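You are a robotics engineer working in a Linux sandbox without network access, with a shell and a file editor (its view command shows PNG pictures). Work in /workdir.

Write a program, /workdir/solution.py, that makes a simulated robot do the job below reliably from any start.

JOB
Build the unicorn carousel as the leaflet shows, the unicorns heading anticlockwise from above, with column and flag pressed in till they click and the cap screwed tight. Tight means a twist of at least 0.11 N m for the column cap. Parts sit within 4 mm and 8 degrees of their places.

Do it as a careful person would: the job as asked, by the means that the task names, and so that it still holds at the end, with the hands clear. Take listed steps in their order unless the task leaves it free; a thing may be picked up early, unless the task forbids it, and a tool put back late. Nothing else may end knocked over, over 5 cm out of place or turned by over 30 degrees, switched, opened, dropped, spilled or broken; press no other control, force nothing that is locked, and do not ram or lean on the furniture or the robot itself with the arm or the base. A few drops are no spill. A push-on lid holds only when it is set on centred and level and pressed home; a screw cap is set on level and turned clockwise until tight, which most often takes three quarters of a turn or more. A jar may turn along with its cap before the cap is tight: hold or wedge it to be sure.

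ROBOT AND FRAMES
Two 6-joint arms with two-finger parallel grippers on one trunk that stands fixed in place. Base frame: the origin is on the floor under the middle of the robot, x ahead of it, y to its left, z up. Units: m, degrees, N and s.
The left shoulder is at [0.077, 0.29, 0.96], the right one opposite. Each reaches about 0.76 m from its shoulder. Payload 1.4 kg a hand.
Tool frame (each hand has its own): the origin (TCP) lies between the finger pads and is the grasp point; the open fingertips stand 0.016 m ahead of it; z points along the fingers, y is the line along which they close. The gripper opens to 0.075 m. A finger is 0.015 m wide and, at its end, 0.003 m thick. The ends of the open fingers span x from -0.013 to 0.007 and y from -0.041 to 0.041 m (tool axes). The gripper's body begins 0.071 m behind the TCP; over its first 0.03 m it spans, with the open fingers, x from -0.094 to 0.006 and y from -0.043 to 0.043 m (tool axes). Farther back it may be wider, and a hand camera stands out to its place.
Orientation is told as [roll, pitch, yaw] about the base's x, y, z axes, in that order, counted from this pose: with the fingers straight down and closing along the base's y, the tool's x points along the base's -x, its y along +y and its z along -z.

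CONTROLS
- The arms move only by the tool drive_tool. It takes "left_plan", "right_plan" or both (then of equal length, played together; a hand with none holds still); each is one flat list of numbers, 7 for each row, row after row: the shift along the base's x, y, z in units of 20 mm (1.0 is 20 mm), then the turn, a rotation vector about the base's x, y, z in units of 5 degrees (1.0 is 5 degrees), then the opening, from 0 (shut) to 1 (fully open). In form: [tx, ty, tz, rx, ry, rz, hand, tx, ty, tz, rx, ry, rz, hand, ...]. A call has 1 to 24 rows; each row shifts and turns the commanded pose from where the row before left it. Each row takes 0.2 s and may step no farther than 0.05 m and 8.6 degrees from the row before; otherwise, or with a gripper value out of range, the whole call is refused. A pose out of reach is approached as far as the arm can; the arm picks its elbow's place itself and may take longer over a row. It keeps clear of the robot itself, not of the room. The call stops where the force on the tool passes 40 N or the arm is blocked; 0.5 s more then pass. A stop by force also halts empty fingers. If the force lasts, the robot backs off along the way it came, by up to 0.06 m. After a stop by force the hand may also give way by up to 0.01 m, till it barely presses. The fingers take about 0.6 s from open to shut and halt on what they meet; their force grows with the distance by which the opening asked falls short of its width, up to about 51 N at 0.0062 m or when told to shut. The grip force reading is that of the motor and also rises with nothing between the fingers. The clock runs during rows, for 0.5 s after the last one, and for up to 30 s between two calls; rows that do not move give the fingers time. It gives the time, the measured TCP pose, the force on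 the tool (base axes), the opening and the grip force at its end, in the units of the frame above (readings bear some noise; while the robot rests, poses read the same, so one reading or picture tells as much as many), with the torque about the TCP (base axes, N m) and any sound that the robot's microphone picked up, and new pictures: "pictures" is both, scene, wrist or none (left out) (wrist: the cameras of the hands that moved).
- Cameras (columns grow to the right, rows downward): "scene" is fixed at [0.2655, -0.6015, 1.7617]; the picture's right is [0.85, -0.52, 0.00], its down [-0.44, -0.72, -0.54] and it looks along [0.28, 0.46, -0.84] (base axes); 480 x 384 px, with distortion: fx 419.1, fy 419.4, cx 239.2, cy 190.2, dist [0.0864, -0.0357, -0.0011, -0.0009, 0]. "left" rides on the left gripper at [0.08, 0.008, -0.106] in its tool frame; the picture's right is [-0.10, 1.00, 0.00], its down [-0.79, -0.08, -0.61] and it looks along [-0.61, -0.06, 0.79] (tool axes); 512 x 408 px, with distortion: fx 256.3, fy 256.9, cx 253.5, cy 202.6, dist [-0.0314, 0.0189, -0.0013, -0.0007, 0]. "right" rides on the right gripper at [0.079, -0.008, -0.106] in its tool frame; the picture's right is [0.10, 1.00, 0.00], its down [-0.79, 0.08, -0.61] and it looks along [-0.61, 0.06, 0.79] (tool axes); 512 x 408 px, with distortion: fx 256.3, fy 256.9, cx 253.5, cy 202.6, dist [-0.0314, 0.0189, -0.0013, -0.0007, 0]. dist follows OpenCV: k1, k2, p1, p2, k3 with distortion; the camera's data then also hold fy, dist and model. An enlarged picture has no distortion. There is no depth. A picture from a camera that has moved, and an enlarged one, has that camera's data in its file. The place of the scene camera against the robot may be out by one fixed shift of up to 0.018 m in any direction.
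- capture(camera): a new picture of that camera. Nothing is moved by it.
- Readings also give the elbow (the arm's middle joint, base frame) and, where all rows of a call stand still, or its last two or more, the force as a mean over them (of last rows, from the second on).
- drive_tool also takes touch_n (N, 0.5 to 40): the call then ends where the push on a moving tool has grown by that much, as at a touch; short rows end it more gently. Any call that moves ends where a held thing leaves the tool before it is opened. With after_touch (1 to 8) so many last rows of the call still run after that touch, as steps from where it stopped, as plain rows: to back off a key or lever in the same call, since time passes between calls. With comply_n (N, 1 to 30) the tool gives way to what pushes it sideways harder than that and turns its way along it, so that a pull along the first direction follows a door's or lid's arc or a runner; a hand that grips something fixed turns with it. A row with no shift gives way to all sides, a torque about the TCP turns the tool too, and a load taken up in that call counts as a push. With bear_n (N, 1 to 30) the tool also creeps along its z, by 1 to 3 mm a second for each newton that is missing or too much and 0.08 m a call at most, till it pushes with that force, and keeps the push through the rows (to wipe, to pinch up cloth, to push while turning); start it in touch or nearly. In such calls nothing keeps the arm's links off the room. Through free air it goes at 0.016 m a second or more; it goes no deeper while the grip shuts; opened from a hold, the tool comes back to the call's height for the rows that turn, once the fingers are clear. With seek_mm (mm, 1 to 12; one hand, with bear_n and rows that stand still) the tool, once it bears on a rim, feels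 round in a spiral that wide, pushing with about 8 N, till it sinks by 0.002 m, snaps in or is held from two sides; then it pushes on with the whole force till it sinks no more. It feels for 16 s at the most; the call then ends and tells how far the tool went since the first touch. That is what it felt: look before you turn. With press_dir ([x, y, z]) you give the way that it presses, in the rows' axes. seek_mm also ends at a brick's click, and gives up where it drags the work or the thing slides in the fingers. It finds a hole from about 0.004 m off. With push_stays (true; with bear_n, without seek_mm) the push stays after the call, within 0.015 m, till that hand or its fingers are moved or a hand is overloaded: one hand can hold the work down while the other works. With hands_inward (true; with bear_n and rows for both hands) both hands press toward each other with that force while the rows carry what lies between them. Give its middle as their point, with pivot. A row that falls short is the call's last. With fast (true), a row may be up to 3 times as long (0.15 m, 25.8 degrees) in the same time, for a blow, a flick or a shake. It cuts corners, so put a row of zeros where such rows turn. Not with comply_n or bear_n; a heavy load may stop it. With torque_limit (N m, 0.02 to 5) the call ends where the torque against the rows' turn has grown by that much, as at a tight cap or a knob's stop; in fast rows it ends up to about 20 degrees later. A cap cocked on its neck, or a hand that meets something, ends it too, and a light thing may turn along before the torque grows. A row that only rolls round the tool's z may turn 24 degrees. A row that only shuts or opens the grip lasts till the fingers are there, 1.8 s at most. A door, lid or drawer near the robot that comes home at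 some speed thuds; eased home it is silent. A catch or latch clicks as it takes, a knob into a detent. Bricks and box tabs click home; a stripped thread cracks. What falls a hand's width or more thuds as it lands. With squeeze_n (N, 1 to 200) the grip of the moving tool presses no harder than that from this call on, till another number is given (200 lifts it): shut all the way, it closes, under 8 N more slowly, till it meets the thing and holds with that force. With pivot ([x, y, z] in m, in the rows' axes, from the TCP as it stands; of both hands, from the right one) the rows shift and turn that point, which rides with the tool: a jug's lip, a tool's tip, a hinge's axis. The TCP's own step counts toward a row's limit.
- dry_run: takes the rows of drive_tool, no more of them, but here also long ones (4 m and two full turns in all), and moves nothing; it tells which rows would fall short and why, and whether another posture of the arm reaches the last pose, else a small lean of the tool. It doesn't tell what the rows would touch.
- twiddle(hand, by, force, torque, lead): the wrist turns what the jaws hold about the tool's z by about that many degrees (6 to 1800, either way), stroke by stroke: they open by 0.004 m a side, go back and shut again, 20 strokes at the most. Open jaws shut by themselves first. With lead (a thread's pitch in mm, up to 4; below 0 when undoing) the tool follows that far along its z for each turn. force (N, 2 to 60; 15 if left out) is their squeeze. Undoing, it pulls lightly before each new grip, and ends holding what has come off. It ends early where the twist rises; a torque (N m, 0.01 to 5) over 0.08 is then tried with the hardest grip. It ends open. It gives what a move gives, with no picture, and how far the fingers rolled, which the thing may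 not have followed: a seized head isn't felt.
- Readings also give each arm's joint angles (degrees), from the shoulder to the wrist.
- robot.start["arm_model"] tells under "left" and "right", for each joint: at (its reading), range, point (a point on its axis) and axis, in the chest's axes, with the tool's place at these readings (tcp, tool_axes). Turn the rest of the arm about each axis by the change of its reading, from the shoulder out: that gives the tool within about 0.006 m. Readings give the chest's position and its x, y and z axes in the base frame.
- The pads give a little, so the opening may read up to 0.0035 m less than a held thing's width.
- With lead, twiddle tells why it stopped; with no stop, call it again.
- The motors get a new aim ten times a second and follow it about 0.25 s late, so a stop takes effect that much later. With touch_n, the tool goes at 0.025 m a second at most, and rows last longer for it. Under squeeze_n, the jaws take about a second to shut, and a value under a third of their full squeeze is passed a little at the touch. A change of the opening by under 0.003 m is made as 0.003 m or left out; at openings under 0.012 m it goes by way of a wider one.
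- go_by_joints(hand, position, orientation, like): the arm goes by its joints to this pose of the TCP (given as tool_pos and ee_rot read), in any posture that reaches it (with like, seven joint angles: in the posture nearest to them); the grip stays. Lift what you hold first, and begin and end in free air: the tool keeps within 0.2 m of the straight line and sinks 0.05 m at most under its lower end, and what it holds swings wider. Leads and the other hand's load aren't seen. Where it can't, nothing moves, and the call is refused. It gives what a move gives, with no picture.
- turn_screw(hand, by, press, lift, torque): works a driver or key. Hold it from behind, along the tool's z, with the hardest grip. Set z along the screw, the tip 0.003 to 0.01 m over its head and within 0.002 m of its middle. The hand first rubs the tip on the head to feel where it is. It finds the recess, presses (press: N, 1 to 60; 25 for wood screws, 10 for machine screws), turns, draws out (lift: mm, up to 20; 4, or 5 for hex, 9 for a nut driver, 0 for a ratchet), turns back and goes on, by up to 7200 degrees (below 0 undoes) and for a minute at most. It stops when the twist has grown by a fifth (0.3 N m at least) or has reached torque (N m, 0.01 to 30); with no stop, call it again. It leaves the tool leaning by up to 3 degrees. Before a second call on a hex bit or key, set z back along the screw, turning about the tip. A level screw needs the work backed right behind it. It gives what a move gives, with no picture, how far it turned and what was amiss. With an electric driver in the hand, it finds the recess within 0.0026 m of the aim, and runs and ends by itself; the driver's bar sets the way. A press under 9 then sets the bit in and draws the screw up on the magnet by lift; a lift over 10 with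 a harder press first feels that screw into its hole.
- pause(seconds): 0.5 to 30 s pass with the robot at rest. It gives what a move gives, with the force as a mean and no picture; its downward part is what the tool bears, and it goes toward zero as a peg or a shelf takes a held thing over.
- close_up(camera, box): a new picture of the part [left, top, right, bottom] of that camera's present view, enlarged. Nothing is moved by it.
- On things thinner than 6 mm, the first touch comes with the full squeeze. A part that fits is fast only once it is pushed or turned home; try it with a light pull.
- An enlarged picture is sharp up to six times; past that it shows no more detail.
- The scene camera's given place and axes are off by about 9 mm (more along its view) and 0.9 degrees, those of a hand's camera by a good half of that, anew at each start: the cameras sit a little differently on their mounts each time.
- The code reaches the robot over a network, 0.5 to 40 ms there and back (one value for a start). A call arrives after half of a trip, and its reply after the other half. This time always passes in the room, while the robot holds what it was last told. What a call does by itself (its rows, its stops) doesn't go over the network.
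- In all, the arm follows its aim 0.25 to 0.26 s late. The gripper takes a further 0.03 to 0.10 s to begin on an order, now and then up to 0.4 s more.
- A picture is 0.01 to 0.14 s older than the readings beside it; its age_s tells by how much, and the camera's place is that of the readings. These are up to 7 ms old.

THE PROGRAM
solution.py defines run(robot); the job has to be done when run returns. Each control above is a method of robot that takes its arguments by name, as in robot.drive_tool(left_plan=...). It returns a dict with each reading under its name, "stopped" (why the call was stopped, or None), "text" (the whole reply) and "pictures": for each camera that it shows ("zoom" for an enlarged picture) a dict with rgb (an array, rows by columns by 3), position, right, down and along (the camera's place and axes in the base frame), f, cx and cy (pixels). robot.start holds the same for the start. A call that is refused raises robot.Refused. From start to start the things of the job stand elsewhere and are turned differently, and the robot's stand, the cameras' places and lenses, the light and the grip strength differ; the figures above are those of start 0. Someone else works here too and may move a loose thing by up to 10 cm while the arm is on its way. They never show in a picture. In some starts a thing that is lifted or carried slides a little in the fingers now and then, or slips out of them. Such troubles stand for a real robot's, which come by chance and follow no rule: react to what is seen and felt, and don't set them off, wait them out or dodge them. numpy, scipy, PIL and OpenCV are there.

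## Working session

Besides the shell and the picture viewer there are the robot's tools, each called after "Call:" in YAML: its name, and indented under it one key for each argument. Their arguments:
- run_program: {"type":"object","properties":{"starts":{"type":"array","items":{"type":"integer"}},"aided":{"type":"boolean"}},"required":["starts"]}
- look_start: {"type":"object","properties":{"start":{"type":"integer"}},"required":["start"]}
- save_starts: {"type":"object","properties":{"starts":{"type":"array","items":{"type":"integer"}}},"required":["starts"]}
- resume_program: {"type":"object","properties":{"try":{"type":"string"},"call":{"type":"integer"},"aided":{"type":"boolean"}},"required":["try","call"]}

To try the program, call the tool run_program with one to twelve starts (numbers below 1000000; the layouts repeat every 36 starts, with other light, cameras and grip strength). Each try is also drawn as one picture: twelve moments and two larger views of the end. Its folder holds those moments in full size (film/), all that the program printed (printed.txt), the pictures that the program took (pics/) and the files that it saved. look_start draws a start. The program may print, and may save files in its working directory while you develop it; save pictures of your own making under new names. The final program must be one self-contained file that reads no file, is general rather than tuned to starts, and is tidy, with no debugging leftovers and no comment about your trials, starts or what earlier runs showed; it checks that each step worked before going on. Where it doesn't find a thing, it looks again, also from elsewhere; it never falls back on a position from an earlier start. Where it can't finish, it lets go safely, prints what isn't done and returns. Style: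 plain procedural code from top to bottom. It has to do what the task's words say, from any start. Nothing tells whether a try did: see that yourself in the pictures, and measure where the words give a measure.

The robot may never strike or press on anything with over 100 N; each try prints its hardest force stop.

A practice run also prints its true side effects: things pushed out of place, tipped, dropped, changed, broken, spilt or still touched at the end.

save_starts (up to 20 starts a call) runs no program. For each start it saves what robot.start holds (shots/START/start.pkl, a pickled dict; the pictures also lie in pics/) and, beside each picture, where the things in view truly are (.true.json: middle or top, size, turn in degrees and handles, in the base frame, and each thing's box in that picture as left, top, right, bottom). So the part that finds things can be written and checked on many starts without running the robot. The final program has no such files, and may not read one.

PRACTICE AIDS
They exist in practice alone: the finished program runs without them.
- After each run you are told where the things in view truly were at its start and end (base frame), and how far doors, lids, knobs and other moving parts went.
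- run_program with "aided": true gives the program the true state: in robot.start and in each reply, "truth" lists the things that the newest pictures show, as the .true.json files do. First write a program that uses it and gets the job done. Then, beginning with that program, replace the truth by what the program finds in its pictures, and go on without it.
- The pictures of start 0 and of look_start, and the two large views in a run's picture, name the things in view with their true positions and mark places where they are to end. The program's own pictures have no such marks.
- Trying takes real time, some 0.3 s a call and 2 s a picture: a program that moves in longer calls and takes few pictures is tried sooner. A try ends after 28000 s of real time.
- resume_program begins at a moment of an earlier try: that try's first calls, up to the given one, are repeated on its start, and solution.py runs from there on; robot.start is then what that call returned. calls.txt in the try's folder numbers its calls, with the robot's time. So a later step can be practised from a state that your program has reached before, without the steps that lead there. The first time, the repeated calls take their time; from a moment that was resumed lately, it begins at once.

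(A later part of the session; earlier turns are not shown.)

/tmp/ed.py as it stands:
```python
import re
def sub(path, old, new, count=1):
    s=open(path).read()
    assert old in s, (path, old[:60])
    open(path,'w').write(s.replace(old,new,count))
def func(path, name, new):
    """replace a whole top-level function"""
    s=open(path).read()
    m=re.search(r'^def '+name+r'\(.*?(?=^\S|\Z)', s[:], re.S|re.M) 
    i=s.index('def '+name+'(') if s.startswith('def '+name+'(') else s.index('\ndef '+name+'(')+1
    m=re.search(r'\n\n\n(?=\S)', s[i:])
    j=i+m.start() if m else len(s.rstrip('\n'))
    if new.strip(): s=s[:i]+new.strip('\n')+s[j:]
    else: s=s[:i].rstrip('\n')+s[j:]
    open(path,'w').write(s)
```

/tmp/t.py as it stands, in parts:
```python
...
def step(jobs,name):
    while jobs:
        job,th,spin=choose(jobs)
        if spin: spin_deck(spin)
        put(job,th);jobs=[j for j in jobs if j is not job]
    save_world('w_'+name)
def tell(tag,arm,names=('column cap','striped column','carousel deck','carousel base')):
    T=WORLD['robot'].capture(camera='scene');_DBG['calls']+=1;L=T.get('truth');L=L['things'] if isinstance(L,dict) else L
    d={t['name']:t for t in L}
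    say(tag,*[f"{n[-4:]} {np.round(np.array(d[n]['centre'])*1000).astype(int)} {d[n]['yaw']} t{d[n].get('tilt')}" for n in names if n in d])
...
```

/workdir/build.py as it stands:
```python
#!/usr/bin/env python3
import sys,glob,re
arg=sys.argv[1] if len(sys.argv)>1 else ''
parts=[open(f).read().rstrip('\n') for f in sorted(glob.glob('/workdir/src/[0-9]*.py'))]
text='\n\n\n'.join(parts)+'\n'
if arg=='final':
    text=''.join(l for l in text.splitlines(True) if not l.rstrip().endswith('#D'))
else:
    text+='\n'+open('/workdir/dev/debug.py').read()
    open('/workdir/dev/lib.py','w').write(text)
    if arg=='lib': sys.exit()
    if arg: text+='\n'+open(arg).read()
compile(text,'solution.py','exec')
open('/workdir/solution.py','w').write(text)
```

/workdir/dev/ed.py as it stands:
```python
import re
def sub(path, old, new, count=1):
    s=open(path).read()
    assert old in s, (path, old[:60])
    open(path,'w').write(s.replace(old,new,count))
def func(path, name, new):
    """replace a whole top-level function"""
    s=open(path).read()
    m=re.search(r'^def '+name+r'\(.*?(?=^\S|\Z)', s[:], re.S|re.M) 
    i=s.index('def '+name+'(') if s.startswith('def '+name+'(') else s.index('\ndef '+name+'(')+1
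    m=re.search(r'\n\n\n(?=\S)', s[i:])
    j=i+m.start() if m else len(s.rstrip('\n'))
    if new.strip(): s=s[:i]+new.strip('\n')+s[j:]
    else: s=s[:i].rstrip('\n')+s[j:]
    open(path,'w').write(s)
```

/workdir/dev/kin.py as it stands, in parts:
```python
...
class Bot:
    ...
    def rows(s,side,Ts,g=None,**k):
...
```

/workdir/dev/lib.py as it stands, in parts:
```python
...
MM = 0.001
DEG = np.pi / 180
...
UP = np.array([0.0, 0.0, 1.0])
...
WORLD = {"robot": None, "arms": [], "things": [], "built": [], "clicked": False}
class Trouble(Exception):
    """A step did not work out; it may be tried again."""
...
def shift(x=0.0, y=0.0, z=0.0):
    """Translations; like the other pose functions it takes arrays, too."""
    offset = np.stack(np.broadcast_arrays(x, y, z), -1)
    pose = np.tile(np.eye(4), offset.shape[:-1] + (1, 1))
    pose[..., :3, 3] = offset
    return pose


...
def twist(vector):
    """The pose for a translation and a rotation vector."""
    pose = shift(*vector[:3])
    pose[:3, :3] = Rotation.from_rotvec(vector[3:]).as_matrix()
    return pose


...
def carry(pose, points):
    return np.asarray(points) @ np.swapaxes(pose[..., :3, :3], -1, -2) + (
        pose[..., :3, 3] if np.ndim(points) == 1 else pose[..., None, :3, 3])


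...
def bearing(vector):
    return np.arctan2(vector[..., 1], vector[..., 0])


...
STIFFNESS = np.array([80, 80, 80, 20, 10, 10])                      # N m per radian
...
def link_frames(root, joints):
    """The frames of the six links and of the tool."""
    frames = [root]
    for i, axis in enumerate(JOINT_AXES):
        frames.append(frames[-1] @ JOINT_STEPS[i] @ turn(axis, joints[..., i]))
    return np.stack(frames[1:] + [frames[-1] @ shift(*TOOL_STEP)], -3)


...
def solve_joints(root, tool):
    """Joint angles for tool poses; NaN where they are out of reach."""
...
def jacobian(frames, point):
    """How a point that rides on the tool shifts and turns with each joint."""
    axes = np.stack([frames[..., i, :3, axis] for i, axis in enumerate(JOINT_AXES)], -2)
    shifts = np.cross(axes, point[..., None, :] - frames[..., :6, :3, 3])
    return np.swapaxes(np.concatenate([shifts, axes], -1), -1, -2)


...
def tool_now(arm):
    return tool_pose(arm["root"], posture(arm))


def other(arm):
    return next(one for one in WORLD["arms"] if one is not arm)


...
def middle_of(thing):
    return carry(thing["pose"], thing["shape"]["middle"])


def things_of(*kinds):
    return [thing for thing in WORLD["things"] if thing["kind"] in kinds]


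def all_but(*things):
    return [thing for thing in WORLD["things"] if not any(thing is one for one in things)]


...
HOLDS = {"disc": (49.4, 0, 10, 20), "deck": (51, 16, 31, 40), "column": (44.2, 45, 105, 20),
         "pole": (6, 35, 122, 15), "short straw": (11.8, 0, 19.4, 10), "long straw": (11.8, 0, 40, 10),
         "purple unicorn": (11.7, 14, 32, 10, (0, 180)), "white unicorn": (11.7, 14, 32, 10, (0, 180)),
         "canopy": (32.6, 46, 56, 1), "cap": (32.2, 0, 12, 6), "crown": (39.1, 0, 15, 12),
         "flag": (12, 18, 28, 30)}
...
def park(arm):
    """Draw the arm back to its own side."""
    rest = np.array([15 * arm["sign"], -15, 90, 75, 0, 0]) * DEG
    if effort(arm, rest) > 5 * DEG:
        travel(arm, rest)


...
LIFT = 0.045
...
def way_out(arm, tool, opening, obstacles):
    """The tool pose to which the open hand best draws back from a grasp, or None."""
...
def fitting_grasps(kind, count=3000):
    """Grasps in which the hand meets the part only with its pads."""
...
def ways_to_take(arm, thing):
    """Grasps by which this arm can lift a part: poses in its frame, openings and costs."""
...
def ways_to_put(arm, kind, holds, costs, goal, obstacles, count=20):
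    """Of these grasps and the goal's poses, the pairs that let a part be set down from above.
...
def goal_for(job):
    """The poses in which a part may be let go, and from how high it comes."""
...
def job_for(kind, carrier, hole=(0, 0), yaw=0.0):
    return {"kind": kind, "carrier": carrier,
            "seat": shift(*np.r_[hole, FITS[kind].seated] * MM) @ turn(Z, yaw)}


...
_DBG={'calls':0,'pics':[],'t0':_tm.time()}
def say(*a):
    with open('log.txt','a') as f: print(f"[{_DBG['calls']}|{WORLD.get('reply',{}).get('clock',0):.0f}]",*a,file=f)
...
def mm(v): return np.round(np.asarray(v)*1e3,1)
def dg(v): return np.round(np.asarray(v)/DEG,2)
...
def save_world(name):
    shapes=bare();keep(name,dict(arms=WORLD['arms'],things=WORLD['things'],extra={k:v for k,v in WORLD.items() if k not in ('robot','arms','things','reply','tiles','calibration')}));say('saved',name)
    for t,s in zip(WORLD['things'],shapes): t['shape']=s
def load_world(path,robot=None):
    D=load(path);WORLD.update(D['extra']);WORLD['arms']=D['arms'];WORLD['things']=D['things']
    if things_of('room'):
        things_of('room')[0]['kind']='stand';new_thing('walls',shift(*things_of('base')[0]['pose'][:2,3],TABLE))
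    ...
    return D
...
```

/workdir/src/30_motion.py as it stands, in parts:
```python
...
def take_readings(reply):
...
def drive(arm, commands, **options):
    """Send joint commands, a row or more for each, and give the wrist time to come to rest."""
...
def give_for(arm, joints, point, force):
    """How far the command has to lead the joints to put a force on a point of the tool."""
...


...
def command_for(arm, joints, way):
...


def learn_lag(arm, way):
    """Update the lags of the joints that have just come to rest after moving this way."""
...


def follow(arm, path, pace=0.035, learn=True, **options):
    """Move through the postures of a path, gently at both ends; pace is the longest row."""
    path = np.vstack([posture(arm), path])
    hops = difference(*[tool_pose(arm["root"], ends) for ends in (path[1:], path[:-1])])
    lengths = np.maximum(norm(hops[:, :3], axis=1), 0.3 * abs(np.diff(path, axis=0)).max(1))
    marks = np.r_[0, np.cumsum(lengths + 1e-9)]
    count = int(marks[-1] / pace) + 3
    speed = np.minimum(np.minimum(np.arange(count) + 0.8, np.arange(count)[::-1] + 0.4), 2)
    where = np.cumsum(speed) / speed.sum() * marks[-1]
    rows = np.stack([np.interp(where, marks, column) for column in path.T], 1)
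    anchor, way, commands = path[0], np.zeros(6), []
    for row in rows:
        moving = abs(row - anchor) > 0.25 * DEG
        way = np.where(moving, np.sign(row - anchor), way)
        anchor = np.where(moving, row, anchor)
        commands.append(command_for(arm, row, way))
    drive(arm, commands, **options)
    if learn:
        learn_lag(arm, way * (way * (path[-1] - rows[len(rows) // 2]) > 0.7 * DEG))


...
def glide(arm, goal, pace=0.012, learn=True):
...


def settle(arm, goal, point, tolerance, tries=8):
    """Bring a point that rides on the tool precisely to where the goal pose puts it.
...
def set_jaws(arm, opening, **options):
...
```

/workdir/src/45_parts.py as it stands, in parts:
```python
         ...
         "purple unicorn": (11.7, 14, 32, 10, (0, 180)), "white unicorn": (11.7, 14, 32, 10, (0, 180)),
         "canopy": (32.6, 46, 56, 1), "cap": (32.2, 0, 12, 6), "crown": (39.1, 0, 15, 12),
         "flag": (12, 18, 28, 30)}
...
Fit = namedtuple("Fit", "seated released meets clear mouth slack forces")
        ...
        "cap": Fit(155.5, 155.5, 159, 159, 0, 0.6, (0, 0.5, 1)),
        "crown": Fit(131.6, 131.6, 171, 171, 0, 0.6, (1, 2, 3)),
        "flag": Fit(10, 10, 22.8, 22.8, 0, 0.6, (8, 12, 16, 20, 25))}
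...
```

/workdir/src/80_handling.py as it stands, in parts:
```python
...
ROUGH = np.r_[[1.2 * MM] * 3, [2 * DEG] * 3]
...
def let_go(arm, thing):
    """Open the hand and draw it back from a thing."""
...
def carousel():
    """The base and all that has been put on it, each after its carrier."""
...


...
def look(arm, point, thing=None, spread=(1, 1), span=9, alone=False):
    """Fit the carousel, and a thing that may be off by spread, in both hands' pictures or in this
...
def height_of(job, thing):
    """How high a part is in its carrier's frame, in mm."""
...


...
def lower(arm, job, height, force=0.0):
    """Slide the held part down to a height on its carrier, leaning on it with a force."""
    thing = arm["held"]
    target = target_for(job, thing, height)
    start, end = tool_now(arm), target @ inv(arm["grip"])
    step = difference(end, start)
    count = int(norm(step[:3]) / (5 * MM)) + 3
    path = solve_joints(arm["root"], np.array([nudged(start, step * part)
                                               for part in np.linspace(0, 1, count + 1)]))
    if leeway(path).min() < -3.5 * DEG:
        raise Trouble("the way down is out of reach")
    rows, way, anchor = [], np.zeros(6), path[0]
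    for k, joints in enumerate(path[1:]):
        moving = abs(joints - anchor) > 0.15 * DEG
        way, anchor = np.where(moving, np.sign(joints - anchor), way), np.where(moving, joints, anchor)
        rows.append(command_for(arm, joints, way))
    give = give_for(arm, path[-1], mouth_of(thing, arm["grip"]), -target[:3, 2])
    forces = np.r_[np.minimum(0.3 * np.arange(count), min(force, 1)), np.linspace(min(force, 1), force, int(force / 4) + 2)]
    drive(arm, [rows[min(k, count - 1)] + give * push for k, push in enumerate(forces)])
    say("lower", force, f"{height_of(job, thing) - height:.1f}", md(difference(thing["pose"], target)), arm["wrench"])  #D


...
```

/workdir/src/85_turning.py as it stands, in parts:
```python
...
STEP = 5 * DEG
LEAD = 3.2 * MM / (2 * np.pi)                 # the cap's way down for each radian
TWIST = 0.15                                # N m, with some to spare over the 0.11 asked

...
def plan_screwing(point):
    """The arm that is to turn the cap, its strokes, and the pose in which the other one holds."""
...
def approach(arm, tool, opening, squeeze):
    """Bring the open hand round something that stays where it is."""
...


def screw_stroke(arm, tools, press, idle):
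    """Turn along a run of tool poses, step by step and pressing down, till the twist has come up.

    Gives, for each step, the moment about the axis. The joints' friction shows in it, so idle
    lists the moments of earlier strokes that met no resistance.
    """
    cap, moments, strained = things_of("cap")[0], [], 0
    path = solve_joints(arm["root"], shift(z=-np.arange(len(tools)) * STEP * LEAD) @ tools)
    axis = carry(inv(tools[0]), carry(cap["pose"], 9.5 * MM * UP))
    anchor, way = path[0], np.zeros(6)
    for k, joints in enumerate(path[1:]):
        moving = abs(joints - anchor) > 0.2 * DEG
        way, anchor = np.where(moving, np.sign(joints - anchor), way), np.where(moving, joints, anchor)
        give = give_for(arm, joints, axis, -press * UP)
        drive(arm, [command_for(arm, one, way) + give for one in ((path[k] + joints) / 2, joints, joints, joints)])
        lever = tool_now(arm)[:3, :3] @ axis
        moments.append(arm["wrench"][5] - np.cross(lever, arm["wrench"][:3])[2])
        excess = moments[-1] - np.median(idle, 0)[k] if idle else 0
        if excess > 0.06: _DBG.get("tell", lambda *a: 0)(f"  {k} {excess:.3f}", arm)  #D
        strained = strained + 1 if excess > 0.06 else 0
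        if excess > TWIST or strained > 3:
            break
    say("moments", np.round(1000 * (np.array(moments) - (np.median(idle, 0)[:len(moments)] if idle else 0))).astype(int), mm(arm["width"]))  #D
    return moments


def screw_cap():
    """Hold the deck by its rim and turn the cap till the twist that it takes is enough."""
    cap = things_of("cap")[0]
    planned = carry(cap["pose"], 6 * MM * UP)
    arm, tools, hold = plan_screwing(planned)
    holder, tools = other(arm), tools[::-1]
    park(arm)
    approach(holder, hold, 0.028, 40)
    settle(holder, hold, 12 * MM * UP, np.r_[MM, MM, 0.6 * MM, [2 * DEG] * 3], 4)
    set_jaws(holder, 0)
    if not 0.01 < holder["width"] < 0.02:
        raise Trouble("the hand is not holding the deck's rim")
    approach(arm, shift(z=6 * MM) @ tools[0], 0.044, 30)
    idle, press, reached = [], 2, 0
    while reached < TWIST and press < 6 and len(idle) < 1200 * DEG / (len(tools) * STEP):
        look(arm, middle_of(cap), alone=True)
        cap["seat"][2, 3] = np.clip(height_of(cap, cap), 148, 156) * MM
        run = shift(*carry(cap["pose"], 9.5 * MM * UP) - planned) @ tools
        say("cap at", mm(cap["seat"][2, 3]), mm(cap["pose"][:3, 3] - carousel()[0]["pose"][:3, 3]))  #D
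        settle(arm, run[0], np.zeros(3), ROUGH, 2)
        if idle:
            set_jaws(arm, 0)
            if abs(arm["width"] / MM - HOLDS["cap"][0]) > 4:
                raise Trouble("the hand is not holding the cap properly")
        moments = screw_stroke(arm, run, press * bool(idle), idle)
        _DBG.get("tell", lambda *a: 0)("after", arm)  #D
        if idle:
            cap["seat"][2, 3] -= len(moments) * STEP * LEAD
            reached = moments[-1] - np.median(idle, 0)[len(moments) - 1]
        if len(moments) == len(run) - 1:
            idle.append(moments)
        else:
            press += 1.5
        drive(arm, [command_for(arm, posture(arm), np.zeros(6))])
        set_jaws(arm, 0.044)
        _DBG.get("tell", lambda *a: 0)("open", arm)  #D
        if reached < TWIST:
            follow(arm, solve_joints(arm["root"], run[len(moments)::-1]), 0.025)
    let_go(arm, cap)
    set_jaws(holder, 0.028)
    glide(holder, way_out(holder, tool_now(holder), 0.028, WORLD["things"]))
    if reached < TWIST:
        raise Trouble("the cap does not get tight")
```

```bash
cd /workdir; ./lg 051 "axle" 200 | tail -50
```

```text
[2|1945] free  cap [470 -23 951] 88.0 t0 lumn [470 -23 869] -35.0 t0 deck [470 -23 787] -139.0 t0 base [470 -23 763] -72.0 t0
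[4|1947] pinched  cap [471 -20 952] 88.0 t1 lumn [471 -22 869] -35.0 t1 deck [470 -23 788] -139.0 t1 base [470 -23 763] -72.0 t0
[5|1947] [4.8 4.  0.8]
[78|2030] free [125. 130. 100. 126. 109. 101. 105. 101.  77.  78.  89.  65.  81.  82.  90.  92. 101. 134.] white 0.01960529994293222
[84|2043]     cap [471 -21 952] 88.0 t1 lumn [471 -22 869] -35.0 t1 deck [470 -23 788] -139.0 t1 base [470 -23 763] -72.0 t0
[89|2047] 5 -5 T 0.015 h 0.02  cap [470 -21 952] 83.0 t1 lumn [470 -22 869] -35.0 t1 deck [470 -23 788] -139.0 t1 base [470 -23 763] -72.0 t0
[94|2052] 10 -10 T -0.013 h -0.03  cap [470 -21 951] 78.0 t1 lumn [470 -22 869] -35.0 t1 deck [470 -23 788] -140.0 t1 base [470 -23 763] -72.0 t0
[99|2056] 15 -16 T 0.025 h 0.02  cap [470 -21 951] 72.0 t0 lumn [470 -22 869] -35.0 t1 deck [470 -23 788] -140.0 t1 base [470 -23 763] -72.0 t0
[104|2061] 20 -21 T -0.004 h 0.0  cap [470 -21 951] 67.0 t0 lumn [470 -22 869] -35.0 t0 deck [470 -23 788] -140.0 t1 base [470 -23 763] -72.0 t0
[109|2065] 25 -26 T 0.010 h -0.06  cap [470 -21 951] 62.0 t0 lumn [470 -22 869] -35.0 t0 deck [470 -23 788] -140.0 t0 base [470 -23 763] -72.0 t0
[114|2070] 30 -31 T 0.017 h -0.01  cap [470 -21 951] 57.0 t0 lumn [470 -22 869] -35.0 t0 deck [470 -23 788] -140.0 t0 base [470 -23 763] -72.0 t0
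[119|2074] 35 -36 T 0.012 h -0.02  cap [470 -22 951] 52.0 t0 lumn [470 -22 869] -35.0 t0 deck [470 -23 788] -140.0 t0 base [470 -23 763] -72.0 t0
[124|2079] 40 -41 T 0.012 h -0.04  cap [470 -21 951] 47.0 t0 lumn [470 -22 869] -35.0 t0 deck [470 -23 788] -140.0 t0 base [470 -23 763] -72.0 t0
[129|2083] 45 -46 T 0.055 h -0.08  cap [469 -21 951] 42.0 t1 lumn [470 -22 869] -35.0 t1 deck [470 -23 788] -140.0 t1 base [470 -23 763] -72.0 t0
[134|2088] 50 -51 T 0.104 h -0.08  cap [469 -21 951] 37.0 t1 lumn [470 -22 869] -36.0 t1 deck [470 -23 788] -140.0 t1 base [470 -23 763] -72.0 t0
[139|2092] 55 -56 T 0.106 h -0.07  cap [469 -21 951] 33.0 t1 lumn [470 -22 869] -36.0 t1 deck [470 -23 788] -141.0 t1 base [470 -23 763] -72.0 t0
[144|2097] 60 -60 T 0.136 h -0.07  cap [470 -21 951] 28.0 t1 lumn [470 -22 869] -37.0 t1 deck [471 -23 788] -141.0 t1 base [470 -23 763] -72.0 t0
[149|2101] 65 -65 T 0.153 h -0.04  cap [469 -20 951] 23.0 t1 lumn [470 -22 869] -39.0 t1 deck [471 -23 788] -143.0 t1 base [470 -23 763] -72.0 t0
[154|2106] 70 -70 T 0.188 h -0.01  cap [472 -22 951] 18.0 t0 lumn [471 -23 869] -40.0 t0 deck [471 -23 788] -145.0 t0 base [471 -23 763] -72.0 t0
[159|2110] 75 -75 T 0.190 h -0.01  cap [472 -23 951] 13.0 t0 lumn [472 -23 869] -41.0 t0 deck [471 -23 788] -146.0 t0 base [471 -23 763] -72.0 t0
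[164|2115] 80 -80 T 0.210 h -0.02  cap [474 -23 951] 8.0 t1 lumn [474 -24 869] -46.0 t1 deck [474 -25 788] -150.0 t1 base [474 -25 763] -72.0 t0
[169|2119] 85 -85 T 0.229 h 0.02  cap [474 -23 951] 4.0 t1 lumn [475 -25 869] -50.0 t2 deck [476 -27 788] -155.0 t1 base [476 -27 763] -72.0 t0
[174|2124] 90 -90 T 0.220 h 0.01  cap [476 -23 951] 1.0 t2 lumn [477 -26 869] -53.0 t2 deck [478 -28 788] -158.0 t2 base [478 -28 763] -73.0 t0
[177|2126] end  cap [478 -28 951] 4.0 t0 lumn [478 -28 869] -50.0 t0 deck [478 -28 787] -155.0 t0 base [478 -28 763] -73.0 t0
```

```bash
cd /workdir; cat > /tmp/e.py <<'E'
import sys; sys.path.insert(0,'/workdir/dev')
from ed import *
P='/workdir/src/30_motion.py'
func(P,'give_for','''def give_for(arm, joints, point, force, torque=(0, 0, 0)):
    """How far the command has to lead the joints to put a force on a point of the tool."""
    frames = link_frames(arm["root"], joints)
    torques = np.r_[force, torque] @ jacobian(frames, carry(frames[6], point))
    return torques * (1 / STIFFNESS + arm["sag"])
''')
sub(P,'''def follow(arm,''','''def ways_along(path):
    """Which way each joint has last moved, at each of a path's postures after the first."""
    anchor, ways = path[0], [np.zeros(6)]
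    for joints in path[1:]:
        moving = abs(joints - anchor) > 0.2 * DEG
        ways.append(np.where(moving, np.sign(joints - anchor), ways[-1]))
        anchor = np.where(moving, joints, anchor)
    return ways[1:]


def follow(arm,''')
sub(P,'''    anchor, way, commands = path[0], np.zeros(6), []
    for row in rows:
        moving = abs(row - anchor) > 0.25 * DEG
        way = np.where(moving, np.sign(row - anchor), way)
        anchor = np.where(moving, row, anchor)
        commands.append(command_for(arm, row, way))
    drive(arm, commands, **options)
    if learn:
        learn_lag(arm, way * (way * (path[-1] - rows[len(rows) // 2]) > 0.7 * DEG))
''','''    ways = ways_along([path[0], *rows])
    drive(arm, [command_for(arm, row, way) for row, way in zip(rows, ways)])
    if learn:
        learn_lag(arm, ways[-1] * (ways[-1] * (path[-1] - rows[len(rows) // 2]) > 0.7 * DEG))
''')
sub(P,'def follow(arm, path, pace=0.035, learn=True, **options):','def follow(arm, path, pace=0.035, learn=True):')
P='/workdir/src/80_handling.py'
sub(P,'''    rows, way, anchor = [], np.zeros(6), path[0]
    for k, joints in enumerate(path[1:]):
        moving = abs(joints - anchor) > 0.15 * DEG
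        way, anchor = np.where(moving, np.sign(joints - anchor), way), np.where(moving, joints, anchor)
        rows.append(command_for(arm, joints, way))
''','''    rows = [command_for(arm, joints, way) for joints, way in zip(path[1:], ways_along(path))]
''')
P='/workdir/src/85_turning.py'
sub(P,'TWIST = 0.15                                # N m, with some to spare over the 0.11 asked','''TWIST, ENOUGH = 0.165, 0.14                 # N m aimed at and accepted; 0.11 is asked''')
func(P,'screw_stroke','''def moment_about(arm, point, count):
    """The mean of some readings of the moment about the upright through a point of the tool."""
    wrenches = [arm["wrench"]]
    for _ in range(count - 1):
        take_readings(WORLD["robot"].pause(seconds=0.5))
        _DBG["calls"] += 1  #D
        wrenches.append(arm["wrench"])
    wrench = np.mean(wrenches, 0)
    return wrench[5] - np.cross(tool_now(arm)[:3, :3] @ point, wrench[:3])[2]


def screw_stroke(arm, tools, press, idle=None):
    """Turn along a run of tool poses, pressing down, till the twist has come up or stays high.

    Gives the twist after each step. The joints' friction shows in the readings, so the idle
    moments of strokes that met no resistance are taken off.
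    """
    path = solve_joints(arm["root"], shift(z=-np.arange(len(tools)) * STEP * LEAD) @ tools)
    axis = carry(inv(tools[0]), carry(things_of("cap")[0]["pose"], 9.5 * MM * UP))
    twists, strain = [], []
    for k, way in enumerate(ways_along(path)):
        give = give_for(arm, path[k + 1], axis, -press * min(k / 2 + 0.5, 1) * UP,
                        -sum(strain[-1:]) * UP)
        drive(arm, [command_for(arm, joints, way) + give
                    for joints in (path[k:k + 2].mean(0), path[k + 1])])
        if idle is None:
            twists.append(moment_about(arm, axis, 2))
            continue
        doubtful = strain or moment_about(arm, axis, 1) - idle[k] > 0.05
        twists.append(moment_about(arm, axis, 5 if doubtful else 1) - idle[k])
        strain = strain + twists[-1:] if twists[-1] > 0.05 else []
        if strain: _DBG.get("tell", lambda *a: 0)(f"  {k} {twists[-1]:.3f}", arm)  #D
        if twists[-1] > TWIST or len(strain) > 7:
            break
    drive(arm, [command_for(arm, path[k + 1], np.zeros(6)) + give * part for part in (0.6, 0.3, 0)])
    say("twists", np.round(1000 * np.array(twists)).astype(int), mm(arm["width"]))  #D
    return np.array(twists)
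''')
func(P,'screw_cap','''def screw_cap():
    """Hold the deck by its rim and turn the cap till it takes enough twist."""
    cap = things_of("cap")[0]
    planned = carry(cap["pose"], 6 * MM * UP)
    arm, tools, hold = plan_screwing(planned)
    holder, tools = other(arm), tools[::-1]
    park(arm)
    approach(holder, hold, 0.028, 15)
    settle(holder, hold, 12 * MM * UP, np.r_[MM, MM, 0.6 * MM, [2 * DEG] * 3], 4)
    set_jaws(holder, 0)
    if not 0.01 < holder["width"] < 0.02:
        raise Trouble("the hand is not holding the deck's rim")
    approach(arm, shift(z=6 * MM) @ tools[0], 0.044, 30)
    idles, press, turned, twists = [], 3.5, 0, [0]
    while twists[-1] < ENOUGH and press < 7 and turned < 1200 * DEG:
        look(arm, middle_of(cap), alone=True)
        cap["seat"][2, 3] = np.clip(height_of(cap, cap), 149, 156) * MM
        run = shift(*carry(cap["pose"], 9.5 * MM * UP) - planned) @ tools
        say("cap at", mm(cap["seat"][2, 3]), mm(cap["pose"][:3, 3] - carousel()[0]["pose"][:3, 3]))  #D
        settle(arm, run[0], np.zeros(3), ROUGH, 2)
        if not idles:
            idles.append(screw_stroke(arm, run, 0))
            follow(arm, solve_joints(arm["root"], run[::-1]), 0.025)
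            continue
        set_jaws(arm, 0)
        if abs(arm["width"] / MM - HOLDS["cap"][0]) > 4:
            raise Trouble("the hand is not holding the cap properly")
        idle = np.mean(idles, 0)
        twists = screw_stroke(arm, run, press, idle)
        set_jaws(arm, 0.044)
        _DBG.get("tell", lambda *a: 0)("open", arm)  #D
        turned += len(twists) * STEP
        cap["seat"][2, 3] -= len(twists) * STEP * LEAD
        if len(twists) < len(idle):
            press += 1.5
        elif twists[-3:].mean() < 0.04:
            idles.append(idle + twists)
        if twists[-1] < ENOUGH:
            follow(arm, solve_joints(arm["root"], run[len(twists)::-1]), 0.025)
    let_go(arm, cap)
    set_jaws(holder, 0.028)
    glide(holder, way_out(holder, tool_now(holder), 0.028, WORLD["things"]))
    if twists[-1] < ENOUGH:
        raise Trouble("the cap does not get tight")
''')
E
python3 /tmp/e.py; cat > dev/t_y.py <<'E'
def run(robot):
    load_world('/workdir/runs/044_start5/w_cap.pkl',robot);_DBG['tell']=tell
    try:
        screw_cap();tell('end',None);save_world('w_tight')
    except Trouble as e: print('TROUBLE',e)
E
cat dev/t_common.py dev/t_y.py > /tmp/t.py; ./build.py /tmp/t.py
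```

```text
(no output)
```

Call:
resume_program:
  try: "044_start5"
  call: 903
  aided: true

```text
start 5: the program ran to its end; ended at 2173 s after 315 calls; force stops 0; side effects: none; picture: runs/052_start5/film.png
truly, at the start (base frame, m): carousel base middle [0.47, -0.022, 0.763], turned -72.0 degrees; bearing disc middle [0.449, -0.552, 0.745], turned 178.0 degrees; carousel deck middle [0.598, -0.414, 0.764], turned 131.0 degrees; carousel pole middle [0.427, -0.277, 0.811], turned -90.0 degrees; long straw middle [0.625, -0.027, 0.76], turned -78.0 degrees; foam unicorn middle [0.382, 0.332, 0.779], turned 175.0 degrees; carousel pole middle [0.427, -0.327, 0.811], turned -90.0 degrees; short straw middle [0.625, -0.132, 0.749], turned 160.0 degrees; foam unicorn middle [0.377, 0.282, 0.779], turned 175.0 degrees; carousel pole middle [0.427, -0.377, 0.811], turned -90.0 degrees; long straw middle [0.437, -0.454, 0.769], turned 39.0 degrees; foam unicorn middle [0.372, 0.232, 0.779], turned 175.0 degrees; carousel pole middle [0.427, -0.427, 0.811], turned -90.0 degrees; short straw middle [0.401, -0.173, 0.749], turned -17.0 degrees; foam unicorn middle [0.367, 0.182, 0.779], turned 175.0 degrees; striped canopy middle [0.582, 0.334, 0.774], turned -23.0 degrees
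truly, at the end (base frame, m): carousel base middle [0.472, -0.021, 0.763], turned -72.0 degrees; carousel deck middle [0.472, -0.021, 0.787], turned -146.0 degrees; carousel pole middle [0.503, -0.068, 0.837], turned 50.0 degrees; long straw middle [0.426, -0.052, 0.807], turned 102.0 degrees; foam unicorn middle [0.519, 0.011, 0.843], turned 126.0 degrees; short straw middle [0.441, 0.026, 0.796], turned 76.0 degrees; foam unicorn middle [0.44, 0.026, 0.822], turned -144.0 degrees; carousel pole middle [0.426, -0.052, 0.837], turned 67.0 degrees; long straw middle [0.519, 0.01, 0.807], turned 165.0 degrees; foam unicorn middle [0.427, -0.053, 0.843], turned -57.0 degrees; carousel pole middle [0.441, 0.026, 0.837], turned -161.0 degrees; short straw middle [0.503, -0.068, 0.796], turned 112.0 degrees; foam unicorn middle [0.504, -0.067, 0.822], turned 35.0 degrees; striped canopy middle [0.472, -0.021, 0.909], turned -102.0 degrees; striped column middle [0.472, -0.021, 0.869], turned -42.0 degrees; column cap middle [0.472, -0.021, 0.951], turned 13.0 degrees
```

```bash
cd /workdir; ./lg 052 "axle" 200 | tail -50
```

```text
[0|1731] screwing left 3.2 25 70.0
[11|1762] cap at 155.4 [  0.1   2.1 204.5]
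[62|1825] twists [ 88  99  96  96  89  78  97 101  79  82  49  70  60  30  95  74  94 102 119 105  94  96 144  89] 43.7
[65|1835] cap at 155.6 [ -0.8   3.6 204.7]
[87|1862]   10 0.056  cap [467 -17 956] -123.0 t2 lumn [468 -19 869] -34.0 t2 deck [469 -21 788] -138.0 t2 base [469 -22 763] -72.0 t0
[109|1890] twists [ 42 -14  18  25  14  25 -25  12  40   7  56  23  39  35  -9  39  -3 -10  -3  43  37 -12 -32  33] 31.6
[111|1891] open  cap [470 -20 955] 172.0 t0 lumn [470 -21 869] -34.0 t0 deck [470 -22 788] -139.0 t0 base [470 -22 763] -72.0 t0
[114|1900] cap at 154.5 [ -1.1   2.2 203.6]
[139|1932]   13 0.051  cap [470 -20 955] 103.0 t1 lumn [470 -21 869] -35.0 t0 deck [470 -21 788] -139.0 t1 base [470 -22 763] -72.0 t0
[154|1952] twists [ -3  15  13  18  34   0  43  -2  24  -8 -22  42  29  51  13  20  -4  48  25 -24 -12  13 -20 -18] 31.3
[156|1953] open  cap [470 -21 954] 52.0 t0 lumn [470 -21 869] -35.0 t0 deck [470 -21 787] -139.0 t0 base [470 -22 763] -72.0 t0
[159|1962] cap at 153.4 [ -0.8   1.7 202.5]
[191|2007] twists [  7  10  20  15   4 -42  11  32 -15  35  38 -13  17  33 -11  21  24  30  -7   0  13  21  20  18] 31.3
[193|2008] open  cap [470 -22 953] -66.0 t0 lumn [471 -22 869] -35.0 t0 deck [471 -21 787] -140.0 t0 base [470 -22 763] -72.0 t0
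[196|2017] cap at 152.4 [  0.4   1.9 201.5]
[226|2058] twists [ 19  -1 -15  10  24  37  23  -2  36   7  38  11 -14  45  17 -17  12  -4 -37  15 -18  26  16  23] 31.3
[228|2059] open  cap [471 -21 952] 176.0 t0 lumn [471 -21 869] -36.0 t0 deck [471 -21 788] -140.0 t0 base [471 -21 763] -72.0 t0
[231|2069] cap at 151.4 [  0.2   2.  200.5]
[261|2109] twists [  4   1  17  16  16  43  16 -38 -18 -11  16  -7  23  39  20  15  36  15  -1 -22  13  34 -51   4] 31.6
[263|2110] open  cap [471 -21 951] 57.0 t0 lumn [471 -21 869] -36.0 t0 deck [471 -21 787] -140.0 t0 base [471 -21 763] -72.0 t0
[266|2120] cap at 150.3 [  1.9   1.6 199.4]
[283|2141]   4 0.080  cap [471 -20 951] 32.0 t1 lumn [471 -20 869] -37.0 t1 deck [472 -21 788] -141.0 t1 base [471 -21 763] -72.0 t0
[289|2147]   5 0.133  cap [471 -19 951] 27.0 t1 lumn [472 -20 869] -38.0 t1 deck [472 -21 788] -142.0 t1 base [471 -21 763] -72.0 t0
[295|2152]   6 0.130  cap [471 -20 951] 22.0 t1 lumn [471 -20 869] -39.0 t1 deck [472 -21 788] -144.0 t1 base [472 -21 763] -72.0 t0
[301|2158]   7 0.141  cap [471 -19 951] 17.0 t1 lumn [472 -20 869] -41.0 t1 deck [472 -21 788] -146.0 t1 base [472 -21 763] -72.0 t0
[307|2163]   8 0.166  cap [471 -19 951] 12.0 t1 lumn [472 -20 869] -42.0 t1 deck [472 -21 788] -147.0 t1 base [472 -21 763] -72.0 t0
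[308|2165] twists [ 31  33  26  42  80 133 130 141 166] 31.3
[310|2166] open  cap [472 -19 951] 12.0 t1 lumn [472 -20 869] -42.0 t1 deck [472 -21 788] -147.0 t1 base [472 -21 763] -72.0 t0
[315|2173] end  cap [472 -21 951] 13.0 t0 lumn [472 -21 869] -42.0 t0 deck [472 -21 787] -146.0 t0 base [472 -21 763] -72.0 t0
[315|2173] saved w_tight
```

```bash
cd /workdir; cat > /tmp/e.py <<'E'
import sys; sys.path.insert(0,'/workdir/dev')
from ed import *
P='/workdir/src/45_parts.py'
sub(P,'"crown": Fit(131.6, 131.6, 171, 171, 0, 0.6, (1, 2, 3))','"crown": Fit(136.6, 141, 162.9, 173, 0, 0.6, (0.5, 1, 2))')
sub(P,'"crown": (39.1, 0, 15, 12)','"crown": (39.1, 0, 15, 4)')
E
python3 /tmp/e.py; cat > dev/t_x.py <<'E'
def run(robot):
    load_world('/workdir/runs/052_start5/w_tight.pkl',robot);_DBG['draw']=1
    things_of('cap')[0]['seat'][2,3]=150*MM;things_of('canopy')[0]['seat'][2,3]=91.3*MM
    try:
        step([job_for('crown',things_of('column')[0])],'crown');tell('crown',None,('roof crown','column cap','carousel deck','carousel base'))
        step([job_for('flag',things_of('cap')[0])],'flag');tell('flag',None,('roof flag','column cap','carousel deck','carousel base'))
    except Trouble as e: print('TROUBLE',e)
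E
cat dev/t_common.py dev/t_x.py > /tmp/t.py; ./build.py /tmp/t.py
```

```text
(no output)
```

Call:
resume_program:
  try: "052_start5"
  call: 1218
  aided: true

```text
start 5: the program ran to its end; ended at 2221 s after 29 calls; force stops 0; side effects: none; picture: runs/053_start5/film.png
truly, at the start (base frame, m): carousel base middle [0.47, -0.022, 0.763], turned -72.0 degrees; bearing disc middle [0.449, -0.552, 0.745], turned 178.0 degrees; carousel deck middle [0.598, -0.414, 0.764], turned 131.0 degrees; carousel pole middle [0.427, -0.277, 0.811], turned -90.0 degrees; long straw middle [0.625, -0.027, 0.76], turned -78.0 degrees; foam unicorn middle [0.382, 0.332, 0.779], turned 175.0 degrees; carousel pole middle [0.427, -0.327, 0.811], turned -90.0 degrees; short straw middle [0.625, -0.132, 0.749], turned 160.0 degrees; foam unicorn middle [0.377, 0.282, 0.779], turned 175.0 degrees; carousel pole middle [0.427, -0.377, 0.811], turned -90.0 degrees; long straw middle [0.437, -0.454, 0.769], turned 39.0 degrees; foam unicorn middle [0.372, 0.232, 0.779], turned 175.0 degrees; carousel pole middle [0.427, -0.427, 0.811], turned -90.0 degrees; short straw middle [0.401, -0.173, 0.749], turned -17.0 degrees; foam unicorn middle [0.367, 0.182, 0.779], turned 175.0 degrees; striped canopy middle [0.582, 0.334, 0.774], turned -23.0 degrees
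truly, at the end (base frame, m): carousel base middle [0.472, -0.021, 0.763], turned -72.0 degrees; carousel deck middle [0.472, -0.021, 0.787], turned -146.0 degrees; long straw middle [0.426, -0.052, 0.807], turned 102.0 degrees; foam unicorn middle [0.519, 0.011, 0.843], turned 126.0 degrees; short straw middle [0.441, 0.026, 0.796], turned 76.0 degrees; foam unicorn middle [0.44, 0.026, 0.822], turned -144.0 degrees; long straw middle [0.519, 0.01, 0.807], turned 165.0 degrees; foam unicorn middle [0.427, -0.053, 0.843], turned -57.0 degrees; carousel pole middle [0.441, 0.026, 0.837], turned -161.0 degrees; striped canopy middle [0.472, -0.021, 0.909], turned -102.0 degrees; roof crown middle [0.472, -0.022, 0.937], turned 171.0 degrees; striped column middle [0.472, -0.021, 0.869], turned -42.0 degrees; column cap middle [0.472, -0.021, 0.951], turned 13.0 degrees; roof flag middle [0.602, 0.103, 0.747], turned 125.0 degrees; carousel first parts board middle [0.469, 0.223, 0.756], turned -95.0 degrees; leaflet middle [0.802, -0.011, 0.873], turned -92.0 degrees
TROUBLE the flag cannot be taken
```

```bash
cd /workdir; ./lg 053 "axle" 200 | tail -50
```

```text
[0|2173] choose crown inf 0.0
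[0|2173] PUT crown real 1063
[5|2187] gap -0.6
[5|2187] take crown right share 0.72 [ 0.6 -0.7  0.7][ 0.54  0.07 -0.4 ]
[6|2189]   at [-0.5 -0.8  1.9][-0.12 -0.02  0.19]
[8|2194]   settled [-0.4  0.1  0.6][-1.15 -0.41  0.44]
[9|2196]   width 38.1 7.6 [-0.5  0.4  0.6][-1.15 -0.41  0.47]
[10|2198]   lifted [-3.1 -0.1 -3. ][-0.49  0.9  -0.06] [-0.39 -1.34 -0.42 -0.21 -1.22  0.45] [ 0.4 -0.1 -2.8 -0.1 -0.1  0. ]
[12|2205] watch seen 0.75 1.00 across 0.99 [-144.1  244.2  150.1]
[12|2205] right [33.54 23.21 81.99 31.28 -0.52  0.9 ] r c0.00 al 45 z 18 op 0
[14|2205] look crown [0.77 0.72] [198 104] [ 0.6  1.  -1.4][ 1.13  0.15 -1.07]
[14|2205] aim 0 [ -0.5  -3.  -21.5][-0.59 -0.68  0.01]
[16|2210]   settled [-0.2 -0.1 -1.3][-0.4  -0.46  0.65]
[18|2210] look crown [0.76 0.72] [217 102] [-0.2 -0.2 -0.1][-0.15  0.15 -0.09]
[18|2210] aim 1 [ 0.2 -0.2 -0.7][-0.11 -0.67  0.01]
[19|2213] plunge -5.6 [ 0.    1.09 -0.16  0.14 -0.    0.32] [-1.8  -2.3   0.5   0.   -0.06  0.02]
[21|2213] look crown [0.73 0.78] [223 101] [-0.3 -0.2  0. ][-0.14  0.31 -0.12]
[21|2213] engage [ 0.75  0.81 -5.44]
[22|2216] lower 0.5 -1.5 [-0.1 -0.7 -1.5][-0.37  0.24 -0.05] [4.4  2.5  0.8  0.01 0.09 0.  ]
[24|2216] look crown [0.79 0.85] [162  79] [-0.2  0.2  0.1][ 0.42 -0.07  0.06]
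[24|2216] seat 0.5 [-0.19  0.59 -0.84]
[24|2216] BEFORE [-0.4 -0.5 -0.8][-0.01  0.17  0.  ]
[28|2220] look crown [0.8  0.77] [137 119] [-0.1  0.4 -1.7][-0.05  0.   -0.16]
[28|2220] SEAT [0.8  0.77] [-0.1 -0.7 -2.3][ 0.04  0.17 -0.  ]
[28|2220] saved w_crown
[29|2220] crown rown [472 -22 937] 171.0 t0  cap [472 -21 951] 13.0 t0 deck [472 -21 787] -146.0 t0 base [472 -21 763] -72.0 t0
[29|2220] choose flag inf 0.0
[29|2220] PUT flag real 1102
```

```bash
cd /workdir; sed -i 's/"crown": Fit(136.6, 141,/"crown": Fit(135.2, 140,/' src/45_parts.py; ./build.py lib; cat > dev/f1.py <<'E'
from lib import *
load_world('/workdir/runs/053_start5/w_crown.pkl')
th=things_of('flag')[0];print(mm(th['pose'][:3,3]),th['pose'][:3,:3])
job=job_for('flag',things_of('cap')[0]);goal=goal_for(job)
holds,costs=fitting_grasps('flag',12000);print(len(holds),np.sort(costs)[[0,100,1000]])
for arm in WORLD['arms']:
    t=th['pose']@holds;s=strain(arm,t,LIFT);print(arm['side'],np.isfinite(s).sum())
    h,o,c=ways_to_take(arm,th);print(len(h),c[:5])
    for i in range(min(len(h),8)):
        print('  ',mm(h[i][:3,3]),h[i][:3,1].round(2),h[i][:3,2].round(2))
    if len(h): print(ways_to_put(arm,'flag',h,c,goal,all_but(th))[:3])
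    w=ways_to_put(arm,'flag',holds,costs,goal,all_but(th));print('any',len(w))
    for i,j,c in w[:6]: print('  put',round(c,1),mm(holds[i][:3,3]),holds[i][:3,1].round(2),holds[i][:3,2].round(2))
for b in things_of('pole board','unicorn board'): print(b['kind'],mm(b['pose'][:3,3]),dg(bearing(b['pose'][:3,0])))
E
./py f1.py; cat src/50_room.py | sed -n 1,164p
```

```text
[591.2  89.8 754.3] [[-0.56  0.11  0.82]
 [ 0.82  0.2   0.54]
 [-0.11  0.97 -0.2 ]]
16490 [0.04 0.04 0.05]
left 63
0 []
any 20
  put 0.3 [-6.3 -2.  26.3] [-0.31  0.95  0.  ] [ 0.94  0.3  -0.15]
  put 0.3 [-9.9 -5.7 29.6] [-0.5   0.87  0.  ] [ 0.82  0.47 -0.33]
  put 0.3 [-12.2   0.2  27.5] [0.02 1.   0.  ] [ 0.98 -0.02 -0.22]
  put 0.3 [-8.4 -8.  25.6] [-0.69  0.72  0.  ] [ 0.72  0.69 -0.05]
  put 0.3 [-8.5 -8.2 25.4] [-0.7   0.72  0.  ] [ 0.72  0.69 -0.07]
  put 0.3 [-10.9   0.2  28.7] [0.02 1.   0.  ] [ 0.95 -0.02 -0.32]
right 1
0 []
any 20
  put 0.3 [-4.6  7.8 25.1] [0.86 0.51 0.  ] [ 0.51 -0.86 -0.01]
  put 0.3 [-5.3 -6.8 27. ] [-0.79  0.62  0.  ] [ 0.61  0.78 -0.16]
  put 0.3 [-8.4 -8.  25.6] [-0.69  0.72  0.  ] [ 0.72  0.69 -0.05]
  put 0.3 [ 3.1  0.7 25.1] [-0.23  0.97  0.  ] [ 0.95  0.22 -0.2 ]
  put 0.3 [-9.6  2.3 29.6] [0.24 0.97 0.  ] [ 0.88 -0.21 -0.42]
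  put 0.3 [-4.3 -3.8 25.5] [-0.66  0.75  0.  ] [ 0.75  0.66 -0.04]
unicorn board [471.9 234.2 738.9] -4.32
pole board [ 502.  -339.7  739.6] 0.73
# ------------------------------------------------------------------------------------ clearance

FAR = 0.04
FINGER = joined(*[balls((front, half, z), (back, half, z), radius) for z, front, back, half, radius
                  in [(13.5, 4.5, -4.5, 1.5, 2.5), (8, 4, -10, 2, 3), (1, 3, -17, 2.5, 4),
                      (-8, 2, -26, 3.5, 5), (-19, 1, -37, 5.5, 6.5), (-31, -1, -49, 8, 9),
                      (-45, -3, -64, 10, 11), (-60, -4, -84, 12, 13)]],
                balls((3, 9, -26), (3, 22, -63), 5.5))["balls"]
PALM = joined(balls((-4, -28, -76), (-4, 28, -76), 11),
              *[balls((-2, y, -76), (-86, y, -76), 9) for y in (-36, 36)],
              *[balls((-14, y, -86), (-76, y, -84), 17) for y in (-28, 0, 28)],
              balls((-44, 0, -110), (-44, 0, -180), 31), balls((-5, 0, -113), (60, 0, -115), 10),
              balls((87, 0, -115), (87, 0, -115), 24))["balls"]
IN_VIEW = 2 * len(FINGER) + 33
LINK_BALLS = [(3, joined(balls((0, 0, 0), (0, 0, 0), 42), balls((-70, 0, 74), (-50, 0, 74), 38))),
              (2, joined(balls((-60, 0, 60), (-60, 0, 220), 38))),
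              (1, joined(balls((0, 0, 110), (0, 0, 264), 48)))]
ARM_SOLIDS = [(6, joined(box((-96, -62, -98), (8, 62, -30)), box((-50, -48, -30), (8, 48, 17)),
                         rod(31, -200, -95, (-44, 0)), box((-20, -8, -122), (70, 8, -106)),
                         rod(24, -135, -95, (87, 0)))),
              (3, joined(box((-100, -35, -38), (38, 35, 108)))),
              (2, joined(box((-95, -36, -40), (30, 36, 80)), rod(36, 60, 245, (-60, 0)))),
              (1, joined(rod(45, -40, 300)))]


def hand_balls(opening):
    """Spheres (x, y, z, radius) that fill the hand; the camera's come last."""
    sides = np.repeat([1, -1, 0], [len(FINGER), len(FINGER), len(PALM)])[:, None] * [0, 0.5, 0, 0]
    return np.r_[FINGER, FINGER * [1, -1, 1, 1], PALM] + np.multiply.outer(opening, sides)


def arm_balls(arm, joints, opening):
    frames = link_frames(arm["root"], joints)
    groups = [(6, hand_balls(opening))] + [(link, shape["balls"]) for link, shape in LINK_BALLS]
    return np.concatenate([moved_balls(frames[..., link, :, :], rows) for link, rows in groups], -2)


def moved_balls(pose, rows):
    centres = carry(pose, rows[..., :3])
    return np.concatenate([centres, np.broadcast_to(rows[..., 3:], centres.shape[:-1] + (1,))], -1)


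def arm_things(arm, joints=None):
    """The arm as obstacles for the other one."""
    frames = link_frames(arm["root"], posture(arm) if joints is None else joints)
    return [{"shape": shape, "pose": frames[link], "berth": 0.02} for link, shape in ARM_SOLIDS]


def gaps(spheres, obstacles, floor=TABLE):
    """The least distance, up to FAR, from each set of spheres to the table and the obstacles."""
    flat = spheres.reshape(-1, 4)
    order = np.argsort(flat[:, 2] - flat[:, 3])
    centres, radii = flat[order, :3], flat[order, 3]
    lows = centres[:, 2] - radii
    least = np.minimum(lows - floor, FAR)
    for thing in obstacles:
        pose, shape, berth = thing["pose"], thing["shape"], thing.get("berth", 0)
        middle, span = middle_of(thing), shape["radius"] + berth + FAR
        count = np.searchsorted(lows, middle[2] + span)
        apart = centres[:count] - middle
        near = np.flatnonzero(np.einsum("ij,ij->i", apart, apart) < (span + radii[:count]) ** 2)
        if not len(near):
            continue
        local = (centres[near] - pose[:3, 3]) @ pose[:3, :3]
        for solid in shape["solids"]:
            x, y, z = (abs(local - solid[:3]) - solid[3:6]).T
            side = (np.hypot(np.maximum(x, 0), np.maximum(y, 0))
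                    + np.minimum(np.maximum(x, y), 0) - solid[6])
            distance = (np.hypot(np.maximum(side, 0), np.maximum(z, 0))
                        + np.minimum(np.maximum(side, z), 0))
            least[near] = np.minimum(least[near], distance - radii[near] - berth)
    result = np.empty(len(flat))
    result[order] = least
    return result.reshape(spheres.shape[:-1]).min(-1)


def own_gap(arm, joints):
    """The distance from the hand's body to the same arm's upper arm."""
    frames = link_frames(arm["root"], joints)
    x, y, z = np.moveaxis(carry(inv(frames[:, 1]) @ frames[:, 6], PALM[:, :3]), -1, 0)
    return (np.sqrt(x * x + y * y + (z - np.clip(z, 0, 0.264)) ** 2) - PALM[:, 3]).min(-1) - 0.05


def room(arm, joints, obstacles=None):
    """The clearance of the arm, and of what it holds, at these postures."""
    if obstacles is None:
        obstacles = all_but(arm["held"]) + arm_things(other(arm))
    spheres = arm_balls(arm, joints, arm["width"])
    if arm["held"]:
        load = moved_balls(tool_pose(arm["root"], joints) @ arm["grip"],
                           arm["held"]["shape"]["balls"])
        spheres = np.concatenate([spheres, load], -2)
    return np.minimum(gaps(spheres, obstacles), own_gap(arm, joints))


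def free_way(arm, start, end):
    """Whether the straight way between two postures is clear; near tight ends less room will do."""
    distance = 0.45 * abs(end - start).max()
    part = np.linspace(0, 1, int(distance / 0.012) + 2)
    rooms = room(arm, start + part[:, None] * (end - start))
    needed = np.minimum(rooms[0] + 0.12 * distance * part, rooms[-1] + 0.12 * distance * (1 - part))
    return bool((rooms > np.minimum(needed - 2 * MM, 0.022)).all())


def escape(arm, joints):
    """Small steps that lead from a posture in a tight spot out into the open."""
    path, gap = [joints], room(arm, joints[None])[0]
    for _ in range(20):
        if gap > 0.026:
            break
        tool = tool_pose(arm["root"], path[-1])
        size = np.clip(gap, 5 * MM, 0.015) * np.repeat([1, 2], 3)
        steps = np.r_[np.c_[RANDOM.normal(0, 1, (60, 3)), np.zeros((60, 3))], RANDOM.normal(0, 1, (60, 6))]
        options = solve_joints(arm["root"], np.array([nudged(tool, step) for step in unit(steps) * size]))
        options = options[leeway(options) > min(leeway(path[-1]), 0)]
        rooms = np.r_[room(arm, options), gap]
        if rooms.argmax() < len(options):
            path, gap = path + [options[rooms.argmax()]], rooms.max()
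    return path


def join_up(arm, start, goal):
    """A clear path between two postures in the open, or None: paths grow from both ends."""
    if free_way(arm, start, goal):
        return [start, goal]
    grown = [[start]], [[goal]]
    for number, spread in enumerate(np.repeat([10, 20, 35, 20, 45, 20, 45], 2) * DEG):
        own, far = grown[number % 2], grown[1 - number % 2]
        tips, aims = [np.array([path[-1] for path in paths]) for paths in (own, far)]
        stops = RANDOM.choice(tips, 120)
        rise = shift(*RANDOM.uniform((-0.08, -0.05, 0), (0.03, 0.05, 0.16), (30, 3)).T)
        stops[:30] = solve_joints(arm["root"], rise @ tool_pose(arm["root"], stops[:30]))
        stops[30:] += (RANDOM.uniform(0, 0.7, (90, 1)) * (RANDOM.choice(aims, 90) - stops[30:])
                       + RANDOM.normal(0, spread, (90, 6)))
        stops = stops[leeway(stops) > 0]
        stops = stops[room(arm, stops) > 0.028]
        for stop in sorted(stops, key=lambda stop: norm(stop - start) + norm(stop - goal))[:24]:
            path = own[norm(tips - stop, axis=1).argmin()]
            if free_way(arm, path[-1], stop):
                own.append(path + [stop])
                for i in norm(aims - stop, axis=1).argsort()[:2]:
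                    if free_way(arm, stop, aims[i]):
                        return (own[-1] + far[i][::-1])[::1 - 2 * (number % 2)]
    return None


def find_way(arm, goal):
    """A clear path to a posture, or None."""
    away, back = escape(arm, posture(arm)), escape(arm, goal)
    between = join_up(arm, away[-1], back[-1])
    if between is None:
        return None
    path = away[:-1] + between + back[::-1][1:]
    for i in range(len(path) - 2, 0, -1):
        if free_way(arm, path[i - 1], path[i + 1]):
            del path[i]
    return path[1:]


def travel(arm, goal):
    path = find_way(arm, goal)
    if path is None:
        raise Trouble(f"no clear way for the {arm['side']} arm")
    follow(arm, path)
```

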